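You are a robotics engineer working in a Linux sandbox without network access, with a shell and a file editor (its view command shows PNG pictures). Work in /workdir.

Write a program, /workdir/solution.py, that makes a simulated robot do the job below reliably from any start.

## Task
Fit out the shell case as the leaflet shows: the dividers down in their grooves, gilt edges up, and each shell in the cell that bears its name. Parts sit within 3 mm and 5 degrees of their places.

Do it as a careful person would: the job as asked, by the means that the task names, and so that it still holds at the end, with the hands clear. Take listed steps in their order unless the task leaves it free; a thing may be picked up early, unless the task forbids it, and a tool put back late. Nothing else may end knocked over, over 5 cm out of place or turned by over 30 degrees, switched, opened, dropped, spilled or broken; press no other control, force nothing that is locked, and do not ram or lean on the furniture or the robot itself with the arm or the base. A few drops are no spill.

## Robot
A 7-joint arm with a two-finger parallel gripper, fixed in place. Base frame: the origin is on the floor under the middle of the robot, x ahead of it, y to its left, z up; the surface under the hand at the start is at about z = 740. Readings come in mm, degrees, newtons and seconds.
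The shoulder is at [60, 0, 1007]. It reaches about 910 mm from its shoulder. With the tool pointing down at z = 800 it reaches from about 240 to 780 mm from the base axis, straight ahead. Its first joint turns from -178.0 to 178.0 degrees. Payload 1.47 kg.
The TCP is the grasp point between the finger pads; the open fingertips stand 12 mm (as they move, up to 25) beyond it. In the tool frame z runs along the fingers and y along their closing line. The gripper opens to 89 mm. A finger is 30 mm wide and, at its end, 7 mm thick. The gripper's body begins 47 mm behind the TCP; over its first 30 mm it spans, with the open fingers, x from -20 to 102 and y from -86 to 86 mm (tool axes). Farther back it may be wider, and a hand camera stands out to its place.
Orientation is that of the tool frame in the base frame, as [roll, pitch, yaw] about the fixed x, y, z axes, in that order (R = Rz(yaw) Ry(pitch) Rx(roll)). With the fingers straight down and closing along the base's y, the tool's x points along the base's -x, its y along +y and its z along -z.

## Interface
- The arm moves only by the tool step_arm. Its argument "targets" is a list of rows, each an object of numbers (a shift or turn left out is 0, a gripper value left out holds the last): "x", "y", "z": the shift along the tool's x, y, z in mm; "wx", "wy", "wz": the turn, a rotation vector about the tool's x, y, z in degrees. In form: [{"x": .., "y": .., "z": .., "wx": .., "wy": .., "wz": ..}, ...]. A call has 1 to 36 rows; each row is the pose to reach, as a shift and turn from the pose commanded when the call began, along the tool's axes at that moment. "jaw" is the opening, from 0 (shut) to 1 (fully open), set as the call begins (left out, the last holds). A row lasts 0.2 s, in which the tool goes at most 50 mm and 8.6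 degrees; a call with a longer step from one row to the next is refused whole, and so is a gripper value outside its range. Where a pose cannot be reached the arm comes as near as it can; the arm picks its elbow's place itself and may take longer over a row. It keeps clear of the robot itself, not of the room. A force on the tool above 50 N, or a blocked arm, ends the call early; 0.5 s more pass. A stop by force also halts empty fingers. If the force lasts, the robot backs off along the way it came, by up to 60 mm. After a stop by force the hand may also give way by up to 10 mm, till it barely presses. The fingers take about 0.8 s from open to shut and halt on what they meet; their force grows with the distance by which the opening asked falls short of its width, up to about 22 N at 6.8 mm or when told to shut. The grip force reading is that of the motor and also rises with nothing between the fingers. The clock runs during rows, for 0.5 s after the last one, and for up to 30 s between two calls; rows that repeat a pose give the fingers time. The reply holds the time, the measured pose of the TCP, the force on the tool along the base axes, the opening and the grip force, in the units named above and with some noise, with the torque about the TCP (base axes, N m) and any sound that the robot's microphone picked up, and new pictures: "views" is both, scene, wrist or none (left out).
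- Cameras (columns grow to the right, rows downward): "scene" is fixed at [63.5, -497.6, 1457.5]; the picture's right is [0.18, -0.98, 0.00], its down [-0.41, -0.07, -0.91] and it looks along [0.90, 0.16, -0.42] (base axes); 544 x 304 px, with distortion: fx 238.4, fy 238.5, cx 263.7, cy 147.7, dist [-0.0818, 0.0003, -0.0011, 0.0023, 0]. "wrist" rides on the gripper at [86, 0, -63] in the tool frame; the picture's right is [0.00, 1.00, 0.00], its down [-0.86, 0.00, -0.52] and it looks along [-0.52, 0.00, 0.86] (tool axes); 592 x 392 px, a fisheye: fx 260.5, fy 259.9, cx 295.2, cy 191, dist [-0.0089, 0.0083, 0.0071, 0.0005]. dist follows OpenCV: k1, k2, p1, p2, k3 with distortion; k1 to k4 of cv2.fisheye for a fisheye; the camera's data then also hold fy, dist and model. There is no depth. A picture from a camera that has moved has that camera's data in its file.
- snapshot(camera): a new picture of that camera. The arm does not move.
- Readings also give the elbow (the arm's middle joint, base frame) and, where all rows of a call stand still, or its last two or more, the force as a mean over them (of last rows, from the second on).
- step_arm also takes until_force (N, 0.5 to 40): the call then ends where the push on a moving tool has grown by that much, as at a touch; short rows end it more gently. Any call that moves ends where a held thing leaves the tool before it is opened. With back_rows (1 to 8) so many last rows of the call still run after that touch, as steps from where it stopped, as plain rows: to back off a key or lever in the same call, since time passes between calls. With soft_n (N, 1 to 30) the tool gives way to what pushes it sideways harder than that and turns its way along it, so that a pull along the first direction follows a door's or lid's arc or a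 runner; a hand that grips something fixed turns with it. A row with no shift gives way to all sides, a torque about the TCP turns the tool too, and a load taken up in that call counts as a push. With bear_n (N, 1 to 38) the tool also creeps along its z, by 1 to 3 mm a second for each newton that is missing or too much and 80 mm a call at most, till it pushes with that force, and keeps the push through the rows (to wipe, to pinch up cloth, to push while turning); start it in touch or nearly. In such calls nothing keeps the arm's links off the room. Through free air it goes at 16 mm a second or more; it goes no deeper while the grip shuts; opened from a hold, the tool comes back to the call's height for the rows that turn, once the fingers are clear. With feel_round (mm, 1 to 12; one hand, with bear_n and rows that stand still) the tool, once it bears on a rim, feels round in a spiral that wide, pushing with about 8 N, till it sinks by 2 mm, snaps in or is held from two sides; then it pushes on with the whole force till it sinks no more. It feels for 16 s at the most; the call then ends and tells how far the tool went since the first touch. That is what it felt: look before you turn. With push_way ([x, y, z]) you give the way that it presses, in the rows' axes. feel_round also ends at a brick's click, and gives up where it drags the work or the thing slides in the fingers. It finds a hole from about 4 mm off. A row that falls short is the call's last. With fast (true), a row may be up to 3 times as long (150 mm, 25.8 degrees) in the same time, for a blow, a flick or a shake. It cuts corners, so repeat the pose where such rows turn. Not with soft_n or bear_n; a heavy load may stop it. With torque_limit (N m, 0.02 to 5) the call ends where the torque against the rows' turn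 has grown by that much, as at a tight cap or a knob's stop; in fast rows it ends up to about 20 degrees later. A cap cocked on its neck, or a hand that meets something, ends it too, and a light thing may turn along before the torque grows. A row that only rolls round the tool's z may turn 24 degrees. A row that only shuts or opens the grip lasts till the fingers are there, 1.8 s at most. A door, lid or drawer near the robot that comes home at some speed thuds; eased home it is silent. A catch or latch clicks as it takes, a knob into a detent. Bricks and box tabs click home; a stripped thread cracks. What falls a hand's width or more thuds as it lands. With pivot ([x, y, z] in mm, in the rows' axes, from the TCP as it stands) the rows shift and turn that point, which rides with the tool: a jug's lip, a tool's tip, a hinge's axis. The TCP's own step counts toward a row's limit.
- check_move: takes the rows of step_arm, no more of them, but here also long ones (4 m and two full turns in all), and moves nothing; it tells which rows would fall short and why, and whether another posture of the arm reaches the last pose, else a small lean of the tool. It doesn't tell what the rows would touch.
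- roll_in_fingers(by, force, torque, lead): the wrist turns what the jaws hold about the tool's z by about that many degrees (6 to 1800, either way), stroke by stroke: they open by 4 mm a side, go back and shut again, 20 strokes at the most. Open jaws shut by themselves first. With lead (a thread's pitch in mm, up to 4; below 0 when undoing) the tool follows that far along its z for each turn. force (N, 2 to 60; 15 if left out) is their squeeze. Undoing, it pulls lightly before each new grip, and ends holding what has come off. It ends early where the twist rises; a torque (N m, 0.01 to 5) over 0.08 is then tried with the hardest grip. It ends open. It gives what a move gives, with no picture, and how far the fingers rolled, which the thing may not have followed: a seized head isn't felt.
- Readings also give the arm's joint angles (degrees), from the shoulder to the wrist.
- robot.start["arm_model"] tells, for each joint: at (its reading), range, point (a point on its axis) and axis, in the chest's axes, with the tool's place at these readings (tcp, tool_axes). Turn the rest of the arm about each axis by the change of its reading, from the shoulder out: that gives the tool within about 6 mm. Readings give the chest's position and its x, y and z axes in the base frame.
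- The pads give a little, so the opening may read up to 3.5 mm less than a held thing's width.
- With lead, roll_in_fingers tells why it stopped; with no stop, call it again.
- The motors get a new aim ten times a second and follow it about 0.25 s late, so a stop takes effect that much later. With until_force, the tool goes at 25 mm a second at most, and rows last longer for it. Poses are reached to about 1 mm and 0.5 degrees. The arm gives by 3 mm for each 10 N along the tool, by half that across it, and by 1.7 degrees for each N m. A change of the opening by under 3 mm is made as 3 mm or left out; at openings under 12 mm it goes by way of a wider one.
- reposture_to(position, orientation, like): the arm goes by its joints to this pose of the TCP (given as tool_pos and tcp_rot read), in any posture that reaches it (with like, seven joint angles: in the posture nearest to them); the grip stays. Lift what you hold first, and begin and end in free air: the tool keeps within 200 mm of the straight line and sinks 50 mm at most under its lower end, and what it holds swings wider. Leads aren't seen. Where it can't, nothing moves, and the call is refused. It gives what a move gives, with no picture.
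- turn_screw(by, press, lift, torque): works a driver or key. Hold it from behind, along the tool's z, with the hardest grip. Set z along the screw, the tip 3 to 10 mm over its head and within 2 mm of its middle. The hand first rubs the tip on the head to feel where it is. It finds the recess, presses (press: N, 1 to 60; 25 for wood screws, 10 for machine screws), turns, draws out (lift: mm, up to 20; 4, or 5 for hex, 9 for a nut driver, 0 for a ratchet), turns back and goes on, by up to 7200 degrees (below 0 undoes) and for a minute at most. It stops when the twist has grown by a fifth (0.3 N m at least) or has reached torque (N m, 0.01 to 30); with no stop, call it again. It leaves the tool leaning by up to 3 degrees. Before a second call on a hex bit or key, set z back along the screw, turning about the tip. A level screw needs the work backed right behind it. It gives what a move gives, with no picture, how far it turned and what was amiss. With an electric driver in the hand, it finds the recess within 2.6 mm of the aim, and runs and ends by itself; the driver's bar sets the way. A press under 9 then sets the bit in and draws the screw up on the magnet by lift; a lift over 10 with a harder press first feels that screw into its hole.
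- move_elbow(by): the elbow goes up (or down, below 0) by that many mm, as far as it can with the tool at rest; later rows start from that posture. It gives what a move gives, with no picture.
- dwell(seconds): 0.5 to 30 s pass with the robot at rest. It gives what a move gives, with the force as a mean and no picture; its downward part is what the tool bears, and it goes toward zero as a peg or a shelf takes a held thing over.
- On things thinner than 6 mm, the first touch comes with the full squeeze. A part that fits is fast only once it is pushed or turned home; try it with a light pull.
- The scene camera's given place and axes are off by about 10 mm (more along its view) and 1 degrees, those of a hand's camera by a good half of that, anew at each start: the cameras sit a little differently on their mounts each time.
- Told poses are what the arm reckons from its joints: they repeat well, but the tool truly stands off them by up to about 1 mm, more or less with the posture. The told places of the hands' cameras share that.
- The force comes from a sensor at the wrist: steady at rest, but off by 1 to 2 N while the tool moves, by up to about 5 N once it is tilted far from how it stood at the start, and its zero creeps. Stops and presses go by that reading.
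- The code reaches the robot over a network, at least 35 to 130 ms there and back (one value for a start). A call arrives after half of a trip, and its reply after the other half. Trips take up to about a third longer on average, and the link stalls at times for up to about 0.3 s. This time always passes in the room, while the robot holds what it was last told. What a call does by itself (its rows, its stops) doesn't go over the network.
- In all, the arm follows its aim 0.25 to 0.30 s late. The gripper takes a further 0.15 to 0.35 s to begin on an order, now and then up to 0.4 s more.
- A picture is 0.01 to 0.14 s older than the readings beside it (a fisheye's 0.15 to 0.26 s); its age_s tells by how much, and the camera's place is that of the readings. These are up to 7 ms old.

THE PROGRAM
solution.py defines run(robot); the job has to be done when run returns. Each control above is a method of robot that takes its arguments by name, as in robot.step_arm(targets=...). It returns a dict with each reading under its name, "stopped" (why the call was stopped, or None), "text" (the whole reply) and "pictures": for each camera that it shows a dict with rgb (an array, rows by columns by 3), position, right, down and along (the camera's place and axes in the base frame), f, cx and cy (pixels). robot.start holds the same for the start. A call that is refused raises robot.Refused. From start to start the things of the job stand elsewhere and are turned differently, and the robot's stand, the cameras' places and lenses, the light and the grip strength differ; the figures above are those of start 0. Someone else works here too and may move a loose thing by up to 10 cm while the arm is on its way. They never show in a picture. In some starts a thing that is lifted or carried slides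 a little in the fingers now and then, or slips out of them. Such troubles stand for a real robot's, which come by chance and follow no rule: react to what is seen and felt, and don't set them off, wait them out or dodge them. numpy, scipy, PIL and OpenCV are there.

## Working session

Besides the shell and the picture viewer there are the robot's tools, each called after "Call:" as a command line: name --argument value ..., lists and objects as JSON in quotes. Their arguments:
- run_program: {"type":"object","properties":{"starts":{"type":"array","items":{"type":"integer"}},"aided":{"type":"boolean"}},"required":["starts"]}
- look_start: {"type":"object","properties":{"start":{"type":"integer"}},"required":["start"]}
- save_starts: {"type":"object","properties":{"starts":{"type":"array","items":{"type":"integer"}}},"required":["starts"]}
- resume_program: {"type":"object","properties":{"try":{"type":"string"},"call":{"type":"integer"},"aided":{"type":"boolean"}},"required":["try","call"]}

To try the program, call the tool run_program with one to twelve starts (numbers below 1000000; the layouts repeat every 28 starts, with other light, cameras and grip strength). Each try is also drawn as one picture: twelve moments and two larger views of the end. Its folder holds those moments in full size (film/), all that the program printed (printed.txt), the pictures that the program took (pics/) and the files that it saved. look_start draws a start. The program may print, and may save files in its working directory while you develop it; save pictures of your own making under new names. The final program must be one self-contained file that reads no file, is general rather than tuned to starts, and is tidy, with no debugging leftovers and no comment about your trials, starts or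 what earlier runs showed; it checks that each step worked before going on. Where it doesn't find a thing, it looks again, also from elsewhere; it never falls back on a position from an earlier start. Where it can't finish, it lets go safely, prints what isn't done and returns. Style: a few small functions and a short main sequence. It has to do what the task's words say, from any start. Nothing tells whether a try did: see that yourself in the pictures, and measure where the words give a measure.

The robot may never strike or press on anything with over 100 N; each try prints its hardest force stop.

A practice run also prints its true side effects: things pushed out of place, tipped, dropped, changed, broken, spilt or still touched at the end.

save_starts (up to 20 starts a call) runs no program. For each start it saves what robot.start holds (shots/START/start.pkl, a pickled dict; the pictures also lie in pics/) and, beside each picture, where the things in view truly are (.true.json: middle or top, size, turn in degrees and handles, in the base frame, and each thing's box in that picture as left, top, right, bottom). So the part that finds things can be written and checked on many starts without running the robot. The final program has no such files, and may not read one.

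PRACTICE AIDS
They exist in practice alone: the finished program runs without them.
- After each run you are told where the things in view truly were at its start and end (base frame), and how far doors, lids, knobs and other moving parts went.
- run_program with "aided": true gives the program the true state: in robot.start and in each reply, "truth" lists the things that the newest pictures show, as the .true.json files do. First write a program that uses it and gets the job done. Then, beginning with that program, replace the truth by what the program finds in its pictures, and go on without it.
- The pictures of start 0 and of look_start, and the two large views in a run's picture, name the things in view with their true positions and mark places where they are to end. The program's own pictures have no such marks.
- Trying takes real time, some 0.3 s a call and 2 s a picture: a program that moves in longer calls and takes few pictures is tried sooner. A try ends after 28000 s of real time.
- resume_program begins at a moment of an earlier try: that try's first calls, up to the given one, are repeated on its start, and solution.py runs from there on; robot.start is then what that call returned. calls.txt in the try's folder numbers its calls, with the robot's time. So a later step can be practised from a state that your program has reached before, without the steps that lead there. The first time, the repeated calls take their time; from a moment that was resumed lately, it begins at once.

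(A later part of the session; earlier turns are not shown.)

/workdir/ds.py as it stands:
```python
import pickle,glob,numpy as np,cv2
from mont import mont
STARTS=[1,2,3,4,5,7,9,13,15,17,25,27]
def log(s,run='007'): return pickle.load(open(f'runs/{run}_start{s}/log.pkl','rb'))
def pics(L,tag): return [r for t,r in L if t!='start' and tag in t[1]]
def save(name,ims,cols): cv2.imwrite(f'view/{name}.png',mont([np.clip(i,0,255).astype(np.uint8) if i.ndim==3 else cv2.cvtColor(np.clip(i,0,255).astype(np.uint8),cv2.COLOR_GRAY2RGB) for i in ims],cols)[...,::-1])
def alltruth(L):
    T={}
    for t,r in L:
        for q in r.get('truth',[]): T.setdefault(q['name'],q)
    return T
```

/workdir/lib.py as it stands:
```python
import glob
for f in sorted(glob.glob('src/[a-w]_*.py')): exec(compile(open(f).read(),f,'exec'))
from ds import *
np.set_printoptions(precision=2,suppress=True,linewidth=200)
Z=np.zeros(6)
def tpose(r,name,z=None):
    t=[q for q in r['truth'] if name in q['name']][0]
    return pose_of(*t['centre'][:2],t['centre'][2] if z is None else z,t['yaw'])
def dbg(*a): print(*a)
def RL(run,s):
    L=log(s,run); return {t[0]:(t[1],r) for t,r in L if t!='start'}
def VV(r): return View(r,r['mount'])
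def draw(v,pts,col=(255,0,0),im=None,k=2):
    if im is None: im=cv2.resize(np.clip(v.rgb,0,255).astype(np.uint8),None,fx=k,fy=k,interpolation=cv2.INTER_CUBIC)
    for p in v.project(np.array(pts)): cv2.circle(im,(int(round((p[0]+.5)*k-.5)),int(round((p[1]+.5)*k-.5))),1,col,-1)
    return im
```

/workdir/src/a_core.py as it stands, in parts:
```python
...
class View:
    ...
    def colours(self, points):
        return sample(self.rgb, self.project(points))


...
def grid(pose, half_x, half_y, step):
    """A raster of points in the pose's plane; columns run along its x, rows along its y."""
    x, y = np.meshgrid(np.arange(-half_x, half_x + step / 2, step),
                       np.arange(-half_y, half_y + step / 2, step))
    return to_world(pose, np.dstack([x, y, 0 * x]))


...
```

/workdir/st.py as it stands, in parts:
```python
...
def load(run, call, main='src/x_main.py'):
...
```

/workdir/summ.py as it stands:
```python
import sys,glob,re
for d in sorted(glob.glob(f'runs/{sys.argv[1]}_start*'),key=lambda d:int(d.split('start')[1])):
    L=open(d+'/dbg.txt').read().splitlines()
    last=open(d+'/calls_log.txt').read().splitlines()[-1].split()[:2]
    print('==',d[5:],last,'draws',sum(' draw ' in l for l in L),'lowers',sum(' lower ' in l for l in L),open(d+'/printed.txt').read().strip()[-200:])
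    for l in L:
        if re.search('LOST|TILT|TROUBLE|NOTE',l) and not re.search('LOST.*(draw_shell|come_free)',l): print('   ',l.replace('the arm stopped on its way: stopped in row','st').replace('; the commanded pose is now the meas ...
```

```bash
cd /workdir && python summ.py 041 | cut -c1-170 | awk '/^==/{n=0} n++<7'
```

```text
== 041_start317 ['603', '942.0'] draws 2 lowers 8 The case is fitted out.
== 041_start320 ['814', '1280.5'] draws 5 lowers 17 The case is fitted out.
    342 LOST 564.4 place_shell>lay_in_cell>travel [ 677.9 -162.7  810.9  -56.8    0.2   -0.1] gap 44.8
    342 TROUBLE st 4: the held thing left the tool
    355 TROUBLE there is no room to turn the scallop over
== 041_start321 ['648', '1032.8'] draws 4 lowers 5 The case is fitted out.
== 041_start322 ['682', '1073.9'] draws 4 lowers 8 The case is fitted out.
== 041_start323 ['607', '978.2'] draws 2 lowers 5 The case is fitted out.
== 041_start324 ['593', '915.4'] draws 2 lowers 4 The case is fitted out.
== 041_start325 ['661', '989.2'] draws 2 lowers 24 The case is fitted out.
    186 TROUBLE the divider does not go into its groove
== 041_start326 ['656', '993.0'] draws 2 lowers 4 The case is fitted out.
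== 041_start327 ['671', '1028.1'] draws 1 lowers 24 The case is fitted out.
    110 TROUBLE the divider does not go into its groove
== 041_start328 ['707', '1100.8'] draws 4 lowers 8 The case is fitted out.
== 041_start329 ['557', '914.9'] draws 2 lowers 8 The case is fitted out.
== 041_start330 ['643', '965.3'] draws 2 lowers 10 The case is fitted out.
```

```bash
cd /workdir && cp -r src src_ctx10a; ls runs/041_start322; for s in 325 327; do grep -E "held|lower|push|pressed|TROUBLE" runs/041_start$s/dbg.txt | cut -c1-90 | awk '!/push/' | head -32; done; grep -A28 "342 LOST" runs/041_start320/dbg.txt | cut -c1-120;  grep -E "scallop" runs/041_start320/dbg.txt | tail -22 | cut -c1-120
```

```text
calls.txt
calls_log.txt
dbg.txt
film
film.png
log.pkl
pics
printed.txt
solution.py
states.pkl
65 held [-0.4 -0.1 -0.  -0.  -0.   0. ] 6.1
68   lower () 26.5 [0.0, 0.2, 0.6] [-0.05, 0.02, 0.05]
71   lower [0.  0.6 0.  0. ] 0.1 [0.2, 0.5, 1.2] [-0.07, 0.0, 0.03]
85 pressed -0.5
114 held [ 0.2 -0.2 -0.   0.  -0.   0. ] 6.1
118   lower () 0.3 [0.2, 0.5, 1.1] [-0.13, 0.03, 0.04]
130 pressed -0.2
155 held [-1.3 -0.1 -0.  -0.1 -0.  -0. ] 6.1
158   lower () 32.9 [0.1, -1.0, 0.8] [0.13, 0.01, 0.02]
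160   lower [0.  0.6 0.  0. ] 33.0 [0.1, -1.2, 0.6] [0.14, 0.01, 0.05]
162   lower [-0.  -0.6 -0.  -0. ] 32.9 [0.9, -0.7, 0.4] [0.16, 0.0, 0.03]
164   lower [0.7 0.  0.  0. ] 32.9 [-0.4, -1.1, 1.2] [0.14, -0.1, 0.02]
166   lower [-0.7 -0.  -0.  -0. ] 33.0 [-0.9, -1.0, 0.1] [0.1, 0.11, 0.0]
168   lower [0.  0.4 0.  0.3] 32.8 [0.8, -0.8, 0.5] [0.14, 0.01, 0.02]
170   lower [-0.  -0.4 -0.  -0.3] 32.7 [-0.1, -0.8, 0.8] [0.1, -0.03, 0.01]
172   lower [ 0.   0.4  0.  -0.3] 32.7 [0.4, -0.9, 1.0] [0.12, -0.01, 0.02]
174   lower [-0.  -0.4 -0.   0.3] 32.9 [0.2, -0.3, 0.7] [0.12, -0.02, -0.04]
176   lower [0.  1.3 0.  0. ] 33.0 [0.2, -1.1, 1.0] [0.16, -0.01, 0.03]
178   lower [-0.  -1.3 -0.  -0. ] 32.8 [0.5, 0.5, -0.3] [0.19, -0.04, -0.14]
180   lower [1.5 0.  0.  0. ] 32.8 [2.0, -1.0, -0.1] [0.17, -0.08, 0.03]
182   lower [-1.5 -0.  -0.  -0. ] 32.9 [3.7, -0.4, -0.8] [0.15, -0.06, 0.0]
184   lower [2.5 0.  0.  0. ] 33.2 [0.8, -0.8, 0.2] [0.13, 0.01, 0.03]
186   lower [-2.5 -0.  -0.  -0. ] 32.3 [3.3, -0.4, -0.1] [0.15, -0.09, 0.03]
186 TROUBLE the divider does not go into its groove
218 held [-0.7 -0.  -0.  -0.2 -0.  -0. ] 6.1
221   lower () 28.3 [-0.1, -0.6, -0.2] [0.06, 0.07, 0.01]
223   lower [0.  0.6 0.  0. ] 28.5 [0.2, -0.6, -0.3] [0.08, 0.05, 0.01]
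225   lower [-0.  -0.6 -0.  -0. ] 28.4 [0.6, -0.2, -0.7] [0.1, 0.08, -0.02]
227   lower [0.7 0.  0.  0. ] 29.2 [0.3, -0.6, -0.6] [0.08, 0.03, 0.0]
231   lower [-0.7 -0.  -0.  -0. ] 2.7 [-1.5, -1.0, 5.7] [0.01, 0.43, 0.03]
243 pressed -0.5
268 held [-0.  -0.1 -0.  -0.1 -0.   0. ] 6.1
63 held [-0.4 -0.4 -0.  -0.   0.   0. ] 5.9
68   lower () 9.9 [-0.4, -0.1, 0.8] [-0.06, -0.09, -0.02]
71   lower [0.  0.6 0.  0. ] 10.1 [-0.6, -0.4, 1.2] [-0.02, -0.06, -0.04]
74   lower [-0.  -0.6 -0.  -0. ] 10.2 [-0.5, -0.2, 0.9] [-0.04, -0.08, -0.01]
77   lower [0.7 0.  0.  0. ] 10.4 [-0.1, -2.0, 0.7] [0.02, -0.07, -0.09]
80   lower [-0.7 -0.  -0.  -0. ] 10.1 [-0.9, -0.7, 1.2] [0.08, -0.08, -0.02]
83   lower [0.  0.4 0.  0.3] 10.3 [0.5, -0.8, 0.4] [0.01, -0.07, -0.17]
86   lower [-0.  -0.4 -0.  -0.3] 10.1 [-1.1, -0.1, 0.8] [-0.08, -0.1, -0.06]
89   lower [ 0.   0.4  0.  -0.3] 10.0 [-0.9, -0.3, 0.6] [0.02, -0.09, -0.04]
92   lower [-0.  -0.4 -0.   0.3] 10.3 [-1.1, -0.7, 1.2] [0.02, -0.1, -0.13]
95   lower [0.  1.3 0.  0. ] 9.9 [0.5, -0.4, 0.8] [0.04, -0.09, -0.21]
98   lower [-0.  -1.3 -0.  -0. ] 10.0 [-2.4, -0.7, 1.0] [0.05, -0.06, -0.25]
101   lower [1.5 0.  0.  0. ] 10.2 [0.0, -2.7, 0.3] [0.04, -0.11, -0.15]
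104   lower [-1.5 -0.  -0.  -0. ] 10.0 [-0.8, -0.2, 1.1] [0.07, -0.11, -0.12]
107   lower [2.5 0.  0.  0. ] 10.3 [-1.4, -3.9, 1.3] [0.03, -0.07, -0.09]
110   lower [-2.5 -0.  -0.  -0. ] 9.8 [-0.4, 3.1, 0.9] [0.0, -0.15, -0.13]
110 TROUBLE the divider does not go into its groove
141 held [ 0.2 -0.2  0.   0.1 -0.   0. ] 5.9
145   lower () 0.0 [-0.7, -0.6, 1.0] [-0.03, -0.1, -0.05]
159 pressed -0.4
184 held [ 0.1 -0.2  0.   0.1 -0.   0. ] 5.9
188   lower () -0.8 [-0.7, -0.6, 1.1] [0.06, -0.1, -0.06]
200 pressed -0.5
221 held [ 0.2 -0.3 -0.   0.1 -0.   0. ] 5.9
224   lower () 26.1 [-0.5, -0.9, 0.6] [0.12, -0.07, 0.03]
227   lower [0.  0.6 0.  0. ] -0.0 [-0.3, -0.9, 0.8] [0.12, -0.03, 0.03]
239 pressed -0.3
262 held [-1.  -0.4  0.   0.1 -0.  -0. ] 5.9
265   lower () 28.2 [-1.3, -1.3, 0.7] [0.13, -0.08, 0.04]
267   lower [0.  0.6 0.  0. ] 26.7 [-0.4, -0.9, 0.2] [0.11, -0.06, 0.04]
269   lower [-0.  -0.6 -0.  -0. ] 28.3 [-0.7, -1.0, 0.6] [0.11, -0.05, 0.03]
271   lower [0.7 0.  0.  0. ] 28.1 [-1.0, -1.0, 0.9] [0.13, -0.12, 0.04]
342 LOST 564.4 place_shell>lay_in_cell>travel [ 677.9 -162.7  810.9  -56.8    0.2   -0.1] gap 44.8
342 TROUBLE the arm stopped on its way: stopped in row 4: the held thing left the tool; the commanded pose is now the me
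348  see scallop [0.15, 0.22, 0.83] [ 651.6 -153.   740.   223.7]
348  back scallop [0.19, 0.25, 1.01] [ 647.8 -148.7  740.   234.7]
348  cover scallop 2129 [ 645.7 -148.9  752. ]
352  see scallop [0.36, 0.95, 1.07] [ 645.2 -149.4  740.   123.8]
352  back scallop [0.35, 0.98, 0.99] [ 645.4 -149.   740.   123.8]
352 LIE scallop back None
355 TROUBLE there is no room to turn the scallop over
360  see urchin [0.64, 1.0, 0.98] [ 483.2 -117.7  740.   464.9]
360 LIE urchin upright None
367   took urchin turn 270.0 pitch 0 w 41.6 open 51.8 gap 41.1 ground -0.8 [-0.4, 0.4, 3.3]
373   laid drop 0.0 met -1.6 [0.5, 0.3, 0.9] 41.1
382  see urchin [0.55, 0.94, 0.98] [443.3 133.2 746.7 258.8]
382 LIE urchin upright None
382 OFF urchin [ 0.2 -0.2] -0.4
389  see starfish [0.7, 0.94, 1.02] [271.3 -81.  740.  556.7]
389 LIE starfish upright None
401   took starfish turn 0.0 pitch 10 w 52.3 open 62.3 gap 54.0 ground -0.1 [0.5, 0.4, 1.8]
414  see starfish [0.71, 0.94, 1.02] [ 399.2 -123.3  740.   557.3]
414 LIE starfish upright None
421   took starfish turn 90.0 pitch 0 w 49.7 open 59.7 gap 50.0 ground -1.0 [0.6, 0.5, 1.8]
427   laid drop 19.7 met 0.6 [0.6, 0.6, -0.1] 50.0
434  see starfish [0.53, 0.89, 1.01] [513.7 122.4 746.7 260.6]
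434 LIE starfish upright None
434 OFF starfish [0.4 1.8] 1.5
441  see whelk [0.59, 0.99, 1.0] [ 685.3 -117.   740.   432.9]
445  see whelk [0.5, 0.99, 1.0] [ 685.5 -116.8  740.    73.1]
445 LIE whelk upright None
348  see scallop [0.15, 0.22, 0.83] [ 651.6 -153.   740.   223.7]
348  back scallop [0.19, 0.25, 1.01] [ 647.8 -148.7  740.   234.7]
348  cover scallop 2129 [ 645.7 -148.9  752. ]
352  see scallop [0.36, 0.95, 1.07] [ 645.2 -149.4  740.   123.8]
352  back scallop [0.35, 0.98, 0.99] [ 645.4 -149.   740.   123.8]
352 LIE scallop back None
355 TROUBLE there is no room to turn the scallop over
615  see scallop [0.29, 0.95, 1.06] [ 645.2 -149.2  740.   123.5]
615  back scallop [0.29, 0.96, 0.98] [ 645.3 -148.9  740.   123.6]
615 LIE scallop back None
646  see scallop [0.55, 0.98, 1.0] [544.4 -87.  740.    7. ]
646 LIE scallop upright None
653   took scallop turn 270.0 pitch 0 w 54.4 open 64.5 gap 54.4 ground -1.2 [1.0, 0.3, 2.0]
668  see scallop [0.47, 0.94, 1.0] [596.8 186.4 746.7 260. ]
668 LIE scallop upright None
668 OFF scallop [0.2 2.3] 0.8
680  see scallop [0.41, 0.89, 1.0] [593.7 187.3 746.7 257.3]
680 LIE scallop upright None
680 OFF scallop [-0.1 -0.6] -1.8
771  see scallop [0.45, 0.88, 1.0] [593.9 186.6 746.7 257.8]
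771 LIE scallop upright None
771 OFF scallop [ 0.  -0.5] -1.3
```

```bash
cd /workdir && grep -h -B1 -A3 -E "LOST.*divider|LOST.*aim_div|TILT.*divider" runs/032_start118/dbg.txt runs/027_start124/dbg.txt runs/027_start118/dbg.txt runs/013_start7/dbg.txt | cut -c1-150 | head -50; cat > t.py <<'E'
from lib import *
ims=[]
for run,s,k0 in (('032',118,295),('027',124,247),('013',7,96)):
    L=RL(run,s); ks=[k for k in L if k>=k0][:4]; print(run,s,[(k,L[k][0][-4:-2]) for k in ks])
    for k in ks[:2]: ims.append(L[k][1]['pictures']['wrist']['rgb'])
save('a',ims,2)
E
python t.py
```

```text
65 TILT long divider [532.0, 460.0, 834.0] 29.0 12
69 held [ 1.  -0.1 -0.   0.1 -0.   0. ] 5.9
72   lower (0, 0) 26.5 [-0.1, 0.3, 0.8] [-0.08, 0.04, -0.02]
75   lower (0, 0.6) -0.3 [0.2, 0.5, 0.8] [-0.07, 0.0, 0.01]
--
270 seated [-0.4  0.6  0.  -0.1 -0.   0. ]
295 LOST 429.4 fit_divider>aim_divider>travel [587.4 400.1 829.7  51.5  24.9   0.1] gap 0.0
295 TILT short divider [560.0, 435.0, 755.0] 58.0 95
295 TROUBLE the arm stopped on its way: stopped in row 6: the held thing left the tool; the commanded pose is now the measured one
326 TROUBLE there is no short divider in the rack
354 TROUBLE there is no short divider in the rack
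--
53 TILT long divider [517.0, 397.0, 834.0] 6.0 13
57 held [ 1.  -0.   0.   0.3 -0.  -0. ] 6.0
61   lower (0, 0) -0.4 [0.2, -0.1, 0.1] [0.12, 0.02, 0.02]
73 pressed -0.1
--
224 seated [-0.4  0.7  0.  -0.1 -0.   0. ]
247 LOST 380.2 fit_divider>aim_divider>travel [468.  329.9 842.9   6.   18.5   0.2] gap 0.0
247 TILT short divider [470.0, 354.0, 760.0] -19.0 12
247 TROUBLE the arm stopped on its way: stopped in row 5: the held thing left the tool; the commanded pose is now the measured one
275 held [ 0.5  0.  -0.   0.2  0.  -0. ] 6.0
278   lower (0, 0) 25.6 [0.2, 0.3, 0.8] [-0.08, 0.06, -0.01]
032 118 [(300, ['find_case', 'look_down']), (304, ['seek', 'look_down']), (308, ['racked_dividers', 'seek']), (312, ['racked_dividers', 'look_down'])]
027 124 [(252, ['find_case', 'look_down']), (256, ['seek', 'look_down']), (260, ['racked_dividers', 'look_down']), (264, ['fetch_divider', 'grip_divider'])]
013 7 [(101, ['look_down']), (105, ['look_down']), (109, ['look_down']), (113, ['look_down'])]
```

View /workdir/view/a.png

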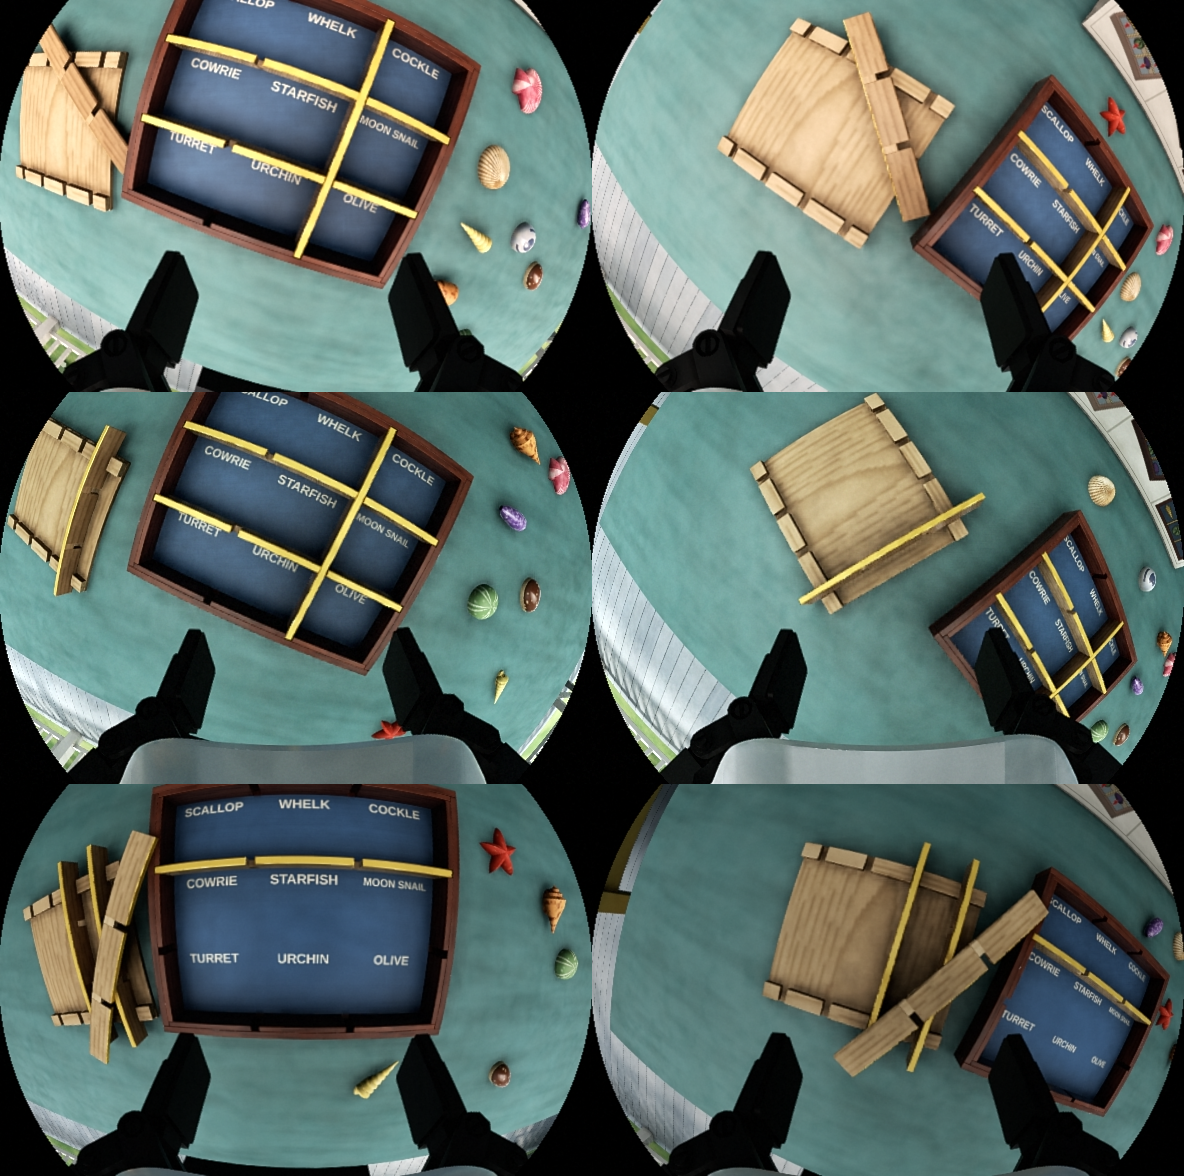

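```bash
cd /workdir && cat > t.py <<'E'
from lib import *
import pickle
L=RL('027',124); S=pickle.load(open('runs/027_start124/states.pkl','rb')); v=VV(L[256][1]); rm=np.array(S[256]['rack_middle']); print(rm)
ims=[]
for z in (755,746):
    g=grid(np.r_[rm[:2],z,rm[3:]],125,125,0.5); im=np.clip(v.colours(g),0,255).astype(np.uint8).copy()
    for t in range(-120,121,20):
        cv2.line(im,(int((t+125)*2),245),(int((t+125)*2),255),(255,0,0),1); cv2.line(im,(245,int((t+125)*2)),(255,int((t+125)*2)),(255,0,0),1)
    ims.append(im)
save('a',ims,2)
E
python t.py
```

```text
[485.72 422.98 774.   161.53   0.     0.  ]
```

View /workdir/view/a.png

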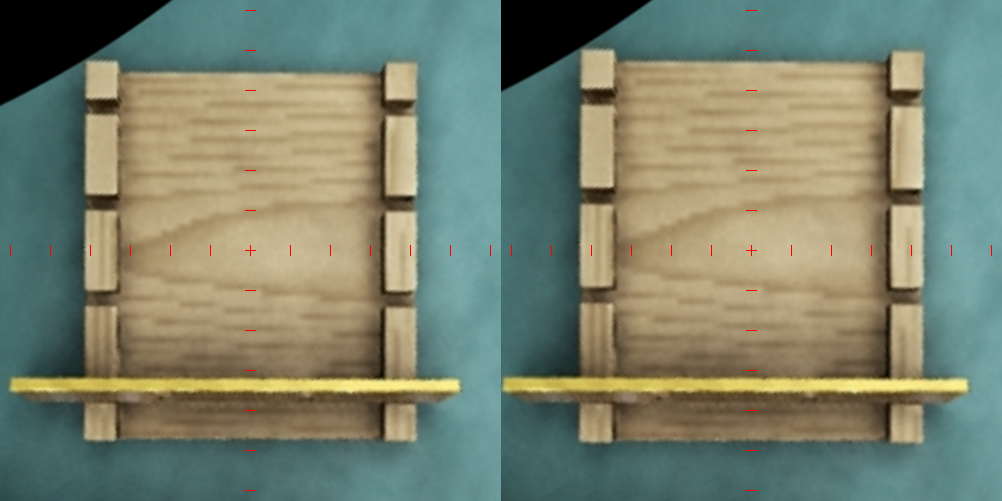

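```bash
cd /workdir && wc -l src/*.py && cat src/a_core.py src/b_fit.py
```

```text
   294 src/a_core.py
   126 src/b_fit.py
   275 src/c_case.py
   253 src/d_div.py
    63 src/dev.py
   194 src/e_shellsee.py
   236 src/f_shellmove.py
   292 src/g_fallen.py
   112 src/h_place.py
    27 src/x_collect.py
    31 src/x_drop.py
    11 src/x_exp.py
    35 src/x_flip.py
    53 src/x_grip.py
    53 src/x_ins.py
    48 src/x_main.py
    48 src/x_nudge.py
    25 src/x_prof.py
    23 src/x_rec.py
    51 src/x_tumble.py
     7 src/x_up.py
  2257 total
"""Fit out the shell case: long dividers, short dividers, then the nine shells.

Lengths are in mm and angles in degrees. A pose is [x, y, z, yaw, pitch, roll]; for the tool,
yaw is the heading of its camera side, and pitch and roll lean the fingers ahead and to the left.
"""
import collections
import copy
import itertools

import cv2
import numpy as np
from scipy import ndimage, optimize
from scipy.spatial.transform import Rotation

TABLE = 740.0
SHOULDER = np.array([60.0, 0.0, 1007.0])
FULL_GAP = 89.0
TEAL, WHITE = np.float32([86, 130, 130]), 265
UP = np.array([0.0, 0.0, 1.0, 0.0, 0.0, 0.0])


class Trouble(Exception):
    """A step did not work as planned."""


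# ---------------------------------------------------------------- geometry

def wrap(angle, period=360.0):
    return (angle + period / 2) % period - period / 2


def heading(angle):
    return np.array([np.cos(np.radians(angle)), np.sin(np.radians(angle))])


def bearing(vector):
    return np.degrees(np.arctan2(vector[1], vector[0]))


def azimuth(point):
    return bearing(point[:2] - SHOULDER[:2])


def distance(a, b):
    return np.hypot(a[0] - b[0], a[1] - b[1])


def unit(vectors):
    return vectors / np.linalg.norm(vectors, axis=-1, keepdims=True)


def pose_of(x, y, z, yaw=0.0, pitch=0.0, roll=0.0):
    return np.array([x, y, z, yaw, pitch, roll], float)


def axes(pose):
    return Rotation.from_euler("ZYX", [pose[3], -pose[4], pose[5]], degrees=True).as_matrix()


def tool_axes(pose):
    return axes(pose) * [1, -1, -1]


def to_world(pose, points):
    return np.asarray(points) @ axes(pose).T + pose[:3]


def to_local(pose, points):
    return (np.asarray(points) - pose[:3]) @ axes(pose)


def pose_from(position, frame, near=0.0):
    """The pose with these axes; of the yaws that are full turns apart, the one nearest to near."""
    yaw, pitch, roll = Rotation.from_matrix(frame).as_euler("ZYX", degrees=True)
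    return pose_of(*position, near + wrap(yaw - near), -pitch, roll)


def compose(a, b):
    """The pose b, given in the frame a, as a pose in the frame that a is given in."""
    return pose_from(to_world(a, b[:3]), axes(a) @ axes(b), a[3] + b[3])


def inverse(pose):
    return pose_from(to_local(pose, np.zeros(3)), axes(pose).T, -pose[3])


def relative(frame, pose):
    return compose(inverse(frame), pose)


def moved(pose, ahead=0.0, left=0.0, up=0.0, turn=0.0):
    """The pose shifted level along and across its heading, raised and turned."""
    shift = ahead * heading(pose[3]) + left * heading(pose[3] + 90)
    return pose + pose_of(*shift, up, turn)


def turned_about(pose, pivot, angle):
    return compose(pose_of(*pivot[:2], 0, angle), pose - pose_of(*pivot[:2], 0))


def aligned(pose, yaw):
    """The pose, or the same turned end for end, whichever heads nearer to the yaw."""
    return moved(pose, turn=yaw + wrap(pose[3] - yaw, 180) - pose[3])


def unwound(pose):
    """The same tool pose, with the yaw that keeps the last joint nearest to its middle."""
    return pose + pose_of(0, 0, 0, azimuth(pose) + wrap(pose[3] - azimuth(pose)) - pose[3])


def tip_length(gap):
    """How far the fingertips stand beyond the TCP; they swing on links of 55 mm."""
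    return np.sqrt(55.0 ** 2 - ((gap - 18) / 2) ** 2) - 29.7


def reachable(pose, spare=0.0):
    """Whether the arm takes this tool pose, elbow up and clear of its limits, with some to spare."""
    frame = tool_axes(pose)
    fingers = frame[:, 2]
    flange = pose[:3] - 247 * fingers - SHOULDER
    forearm = unit(flange)
    for _ in range(4):
        offset = unit(forearm - (forearm @ fingers) * fingers)
        wrist = flange - 76 * offset
        span, out = np.linalg.norm(wrist), np.hypot(*wrist[:2])
        bend = np.arccos(np.clip((span ** 2 + 351.2 ** 2 - 297.7 ** 2) / (702.4 * span), -1, 1))
        slope = np.arctan2(wrist[2], out) - bend - np.radians(12.7)
        forearm = np.r_[wrist[:2] / out * np.cos(slope), np.sin(slope)]
    near = azimuth(pose) - pose[3]
    last_joint = near + wrap(-bearing(offset @ frame) - near)
    return (160 + spare < span < 642 - spare and out > 115 + spare and abs(last_joint) < 162
            and forearm @ fingers < np.cos(np.radians(14 + spare)) and offset @ flange > 0)


# ---------------------------------------------------------------- pictures

def balanced(rgb):
    """The picture with its exposure and colour cast evened out on the teal table.

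    The camera flattens its highlights, so these change less than the darker values.
    """
    red, green, blue = rgb.transpose(2, 0, 1)
    table = (green > 40) & (green > 1.2 * red) & (np.abs(blue - green) < 0.14 * green)
    if table.sum() < 2000:
        return rgb
    gain = np.log(1 - TEAL / WHITE) / np.log(1 - np.median(rgb[table], axis=0) / WHITE)
    return WHITE * (1 - (1 - rgb / WHITE) ** gain)


class View:
    """A picture of the hand camera; mount is the camera's pose in the tool's frame."""

    def __init__(self, reply, mount):
        self.data = reply["pictures"]["wrist"]
        self.rgb = balanced(self.data["rgb"].astype(np.float32))
        self.tool, self.gap = measured_pose(reply), reply["finger_gap"]
        self.remount(mount)

    def remount(self, mount):
        camera = compose(self.tool, mount)
        self.mount, self.position, self.frame = mount, camera[:3], axes(camera)

    def project(self, points):
        local = (points - self.position) @ self.frame
        radius = np.hypot(local[..., 0], local[..., 1]) + 1e-9
        angle = np.arctan2(radius, local[..., 2])
        scale = angle * np.polyval([*self.data["dist"][::-1], 1], angle ** 2) / radius
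        focal, middle = [self.data["f"], self.data["fy"]], [self.data["cx"], self.data["cy"]]
        return local[..., :2] * scale[..., None] * focal + middle

    def sees(self, points):
        """Which points lie inside the picture and not behind the hand."""
        pixels = self.project(points)
        height, width = self.rgb.shape[:2]
        inside = (pixels[..., 1] > 3) & (pixels[..., 1] < height - 58)
        inside &= np.hypot(pixels[..., 0] - width / 2, pixels[..., 1] - height / 2) < 0.47 * width
        eye = to_local(self.tool, self.position)
        ray = to_local(self.tool, points) - eye
        for front in (17.0, -17.0):
            part = (front - eye[0]) / np.minimum(ray[..., :1], -1e-6)
            hit = eye + ray * part
            side, above_tip = np.abs(hit[..., 1]) - self.gap / 2, hit[..., 2] + tip_length(self.gap)
            inside &= ~((part[..., 0] < 1) & (above_tip > -3) & (side > -5)
                        & (side < np.where(above_tip > 36, 60, 16)))
        return inside

    def colours(self, points):
        return sample(self.rgb, self.project(points))


def sample(image, pixels):
    pixels = pixels.astype(np.float32)
    return cv2.remap(image, pixels[..., 0], pixels[..., 1], cv2.INTER_LINEAR)


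def grid(pose, half_x, half_y, step):
    """A raster of points in the pose's plane; columns run along its x, rows along its y."""
    x, y = np.meshgrid(np.arange(-half_x, half_x + step / 2, step),
                       np.arange(-half_y, half_y + step / 2, step))
    return to_world(pose, np.dstack([x, y, 0 * x]))


# ---------------------------------------------------------------- the arm

def measured_pose(reply):
    frame = Rotation.from_euler("xyz", reply["tcp_rot"], degrees=True).as_matrix() * [1, -1, -1]
    place = np.array(reply["tool_pos"])
    return pose_from(place, frame, azimuth(place) - reply["joint angles"][6])


def told_mount(reply):
    camera = reply["pictures"]["wrist"]
    frame = np.array([camera[key] for key in ("right", "down", "along")]).T
    return relative(measured_pose(reply), pose_from(camera["position"], frame))


class Arm:
    """Moves the tool to poses in the base frame; aim is the pose last commanded."""

    def __init__(self, robot):
        self.robot, self.reply = robot, robot.start
        self.aim, self.mount = self.pose, told_mount(self.reply)

    @property
    def pose(self):
        return measured_pose(self.reply)

    @property
    def gap(self):
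        return self.reply["finger_gap"]

    @property
    def force(self):
        return np.array(self.reply["force"])

    @property
    def holding(self):
        return self.gap > 3 and self.reply["grip_force"] > 8

    def follow(self, poses, **options):
        """Run the poses as the rows of one call. True if the call was stopped early."""
        frame, rows = tool_axes(self.aim), []
        for pose in poses:
            turn = Rotation.from_matrix(frame.T @ tool_axes(pose)).as_rotvec(degrees=True)
            shift = (pose - self.aim)[:3] @ frame
            rows.append(dict(zip(("x", "y", "z", "wx", "wy", "wz"), np.r_[shift, turn].tolist())))
        self.reply = self.robot.step_arm(targets=rows, **options)
        stopped = self.reply["stopped"] is not None
        way = np.concatenate([np.linspace(*row, 50) for row in zip([self.aim, *poses], poses)])
        self.aim = way[np.linalg.norm(way - self.pose, axis=1).argmin() if stopped else -1]
        if np.any(np.abs(self.pose - self.aim) > [6, 6, 6, 3, 3, 3]):
            self.aim, stopped = self.pose, True
        elif "bear_n" in options:
            self.aim = self.pose
        return stopped

    def slide(self, goal, step=40.0, **options):
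        """Go straight to the goal, by at most step a row. True if stopped on the way."""
        change = goal - self.aim
        count = max(np.linalg.norm(change[:3]) / step, np.abs(change[3:]).sum() / 8, 1)
        poses = np.linspace(self.aim, goal, int(np.ceil(count)) + 1)[1:]
        return any(self.follow(poses[i:i + 20], **options) for i in range(0, len(poses), 20))

    def go(self, goal, step=40.0, **options):
        if self.slide(goal, step, **options):
            raise Trouble(f"the arm stopped on its way: {self.reply['stopped']}")

    def feel_down(self, goal, beyond, force=3.0):
        """Come down on the goal, or up to beyond it. Gives how far over it something was met."""
        for height, step in ((5, 3), (-beyond, 1.5)):
            if self.aim[2] > goal[2] + height:
                if self.slide(goal + height * UP, step, until_force=force):
                    break
        return self.pose[2] - goal[2]

    def open_to(self, gap, pose=None):
        poses = [self.aim if pose is None else pose] * 2
        self.follow(poses, jaw=float(np.clip(gap / FULL_GAP, 0, 1)))

    def straighten(self):
        """Take the present pose anew with the elbow up, in line with the shoulder and the hand."""
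        way = azimuth(self.aim)
        like = [way, 10, 0, 120, 0, 50, wrap(way - self.aim[3])]
        try:
            self.reply = self.robot.reposture_to(position=self.reply["tool_pos"],
                                                 orientation=self.reply["tcp_rot"],
                                                 like=np.float64(like).tolist())
        except self.robot.Refused:
            return
        self.aim = self.pose

    def look(self):
        self.follow([self.aim] * 2, views="wrist")
        return View(self.reply, self.mount)


# ---------------------------------------------------------------- finding things by colour

def tint(rgb):
    """Red over green, blue over green and brightness, all as logarithms."""
    red, green, blue = np.moveaxis(np.log(rgb + 12), -1, 0)
    return np.stack([red - green, blue - green, (red + green + blue) / 3], axis=-1)


def paint(usual, spread):
    """A function that tells how like this tint a colour is, from 0 to 1."""
    return lambda rgb: np.exp(-0.5 * np.sum(((tint(rgb) - usual) / spread) ** 2, axis=-1))


CLOTH = paint((-0.38, 0.00, 4.8), (0.12, 0.08, 1.0))
FELT = paint((-0.37, 0.29, 4.8), (0.16, 0.11, 1.0))
ROSEWOOD = paint((0.42, -0.15, 4.2), (0.22, 0.12, 0.7))
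PAPER = paint((-0.03, -0.02, 5.3), (0.10, 0.08, 0.5))


def gold(rgb):
    return np.clip((np.minimum(rgb[..., 0], rgb[..., 1]) - rgb[..., 2] - 38) / 44, 0, 1)


def patch(half_x, half_y, x=0.0, y=0.0, step=2.0):
    return grid(pose_of(x, y, 0), half_x, half_y, step).reshape(-1, 3)


def border(half_x, half_y):
    return np.concatenate([patch(half_x, 0, y=side * half_y) for side in (-1, 1)]
                          + [patch(0, half_y, x=side * half_x) for side in (-1, 1)])


def everywhere(points):
    return True


def search(view, pattern, area, half, step, turns, allowed=everywhere, telling=everywhere):
    """Where in the area a pattern of (paint, weight, spots) shows best; gives score and pose.

    Allowed tells where its middle may lie, and telling which points of the view count.
    """
    margin = int(max(np.linalg.norm(spots, axis=1).max() for *_, spots in pattern) / step) + 1
    points = grid(area, half[0] + margin * step, half[1] + margin * step, step)
    colours, seen = view.colours(points), view.sees(points) & telling(points)
    maps = {like: np.float32(like(colours) * seen) for like in {part[0] for part in pattern}}
    middles = points[margin:-margin, margin:-margin]
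    wanted = allowed(middles)
    found = []
    for turn in turns:
        kernels = {like: np.zeros((2 * margin + 1,) * 2, np.float32) for like in maps}
        for like, weight, spots in pattern:
            cells = np.rint(to_world(pose_of(0, 0, 0, turn), spots) / step).astype(int) + margin
            np.add.at(kernels[like], (cells[:, 1], cells[:, 0]), weight / len(spots))
        scores = wanted * sum(cv2.matchTemplate(maps[p], kernels[p], cv2.TM_CCORR) for p in maps)
        best = np.unravel_index(scores.argmax(), scores.shape)
        found.append((scores[best], pose_of(*middles[best], area[3] + turn)))
    return best_of(found)


def best_of(scored):
    return max(scored, key=lambda item: item[0])


# ---------------------------------------------------------------- measuring things by their edges

def edge(start, end, across, channel, spacing=4.0):
    """Rows of [point, direction, across, channel]; the colour channel rises across the edge."""
    start, end = np.array(start, float), np.array(end, float)
    points = np.linspace(start, end, max(int(np.linalg.norm(end - start) / spacing) + 1, 3))
    return np.array([[point, unit(end - start), across, channel] for point in points])


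def trace(view, pose, edges, reach):
    """Look within reach (pixels) of each edge point; gives edges, pixels found and normals."""
    points = to_world(pose, edges[:, 0])
    pixels = view.project(points)
    along, across = (view.project(points + edges[:, i] @ axes(pose).T) - pixels for i in (1, 2))
    normals = unit(along)[:, ::-1] * [1, -1]
    normals *= np.sign(np.sum(normals * across, axis=1, keepdims=True))
    steps = np.arange(-reach - 3, reach + 3.1, 0.5)
    lines = pixels[:, None] + normals[:, None] * steps[:, None]
    profiles = np.einsum("nkc,nc->nk", sample(view.rgb, lines), edges[:, 3])
    rise = ndimage.gaussian_filter1d(profiles, 1.8, order=1)[:, 5:-5]
    peak = rise[:, 1:-1].argmax(axis=1) + 1
    before, top, after = (rise[np.arange(len(peak)), peak + i] for i in (-1, 0, 1))
    found = view.sees(points) & (top > 1.2) & (top >= np.maximum(before, after))
    shift = steps[peak + 5] + 0.25 * (before - after) / np.minimum(before - 2 * top + after, -1e-6)
    return edges[found], (pixels + normals * shift[:, None])[found], normals[found]


def fit(views, model, pose, freedom, reaches=(14, 6, 3), loose_mount=False):
    """Fit the model's edges to the views; gives the share that fits, and the pose.

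    Freedom is how far each value of the pose may be off, along the pose's own axes. Blur may shift
    all gilt edges alike. The share is the smaller of those for edges that face along x and along y.
    """
    scale = np.r_[freedom, np.array([6, 6, 8, 1, 1, 1]) * loose_mount]
    mount, change = views[0].mount, np.zeros(13)

    def placed(change):
        for view in views:
            view.remount(compose(mount, (change[:12] * scale)[6:]))
        return compose(pose, (change[:12] * scale)[:6])

    def misses(change):
        place = placed(change)
        return np.concatenate([
            np.sum((view.project(to_world(place, found[:, 0])) - pixels) * normals, axis=1)
            + 0.3 * change[12] * np.trunc(found[:, 3, 2])
            for view, (found, pixels, normals) in zip(views, traces)])

    def count(edges):
        return np.bincount(np.abs(edges[:, 2, :2]).argmax(axis=1), minlength=2)

    place = pose
    for reach in reaches:
        edges = [model(to_local(place, view.position)) for view in views]
        traces = [trace(view, place, rows, reach) for view, rows in zip(views, edges)]
        change = optimize.least_squares(lambda c: np.r_[misses(c) * 6 / reach, c], change,
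                                        loss="soft_l1" if reach > 4 else "cauchy", xtol=1e-4).x
        place = placed(change)
    in_view = sum(count(e[view.sees(to_world(place, e[:, 0]))]) for view, e in zip(views, edges))
    fitting = count(np.concatenate([found for found, *_ in traces])[np.abs(misses(change)) < 1])
    return (fitting / np.maximum(in_view, 3)).min(), place
```

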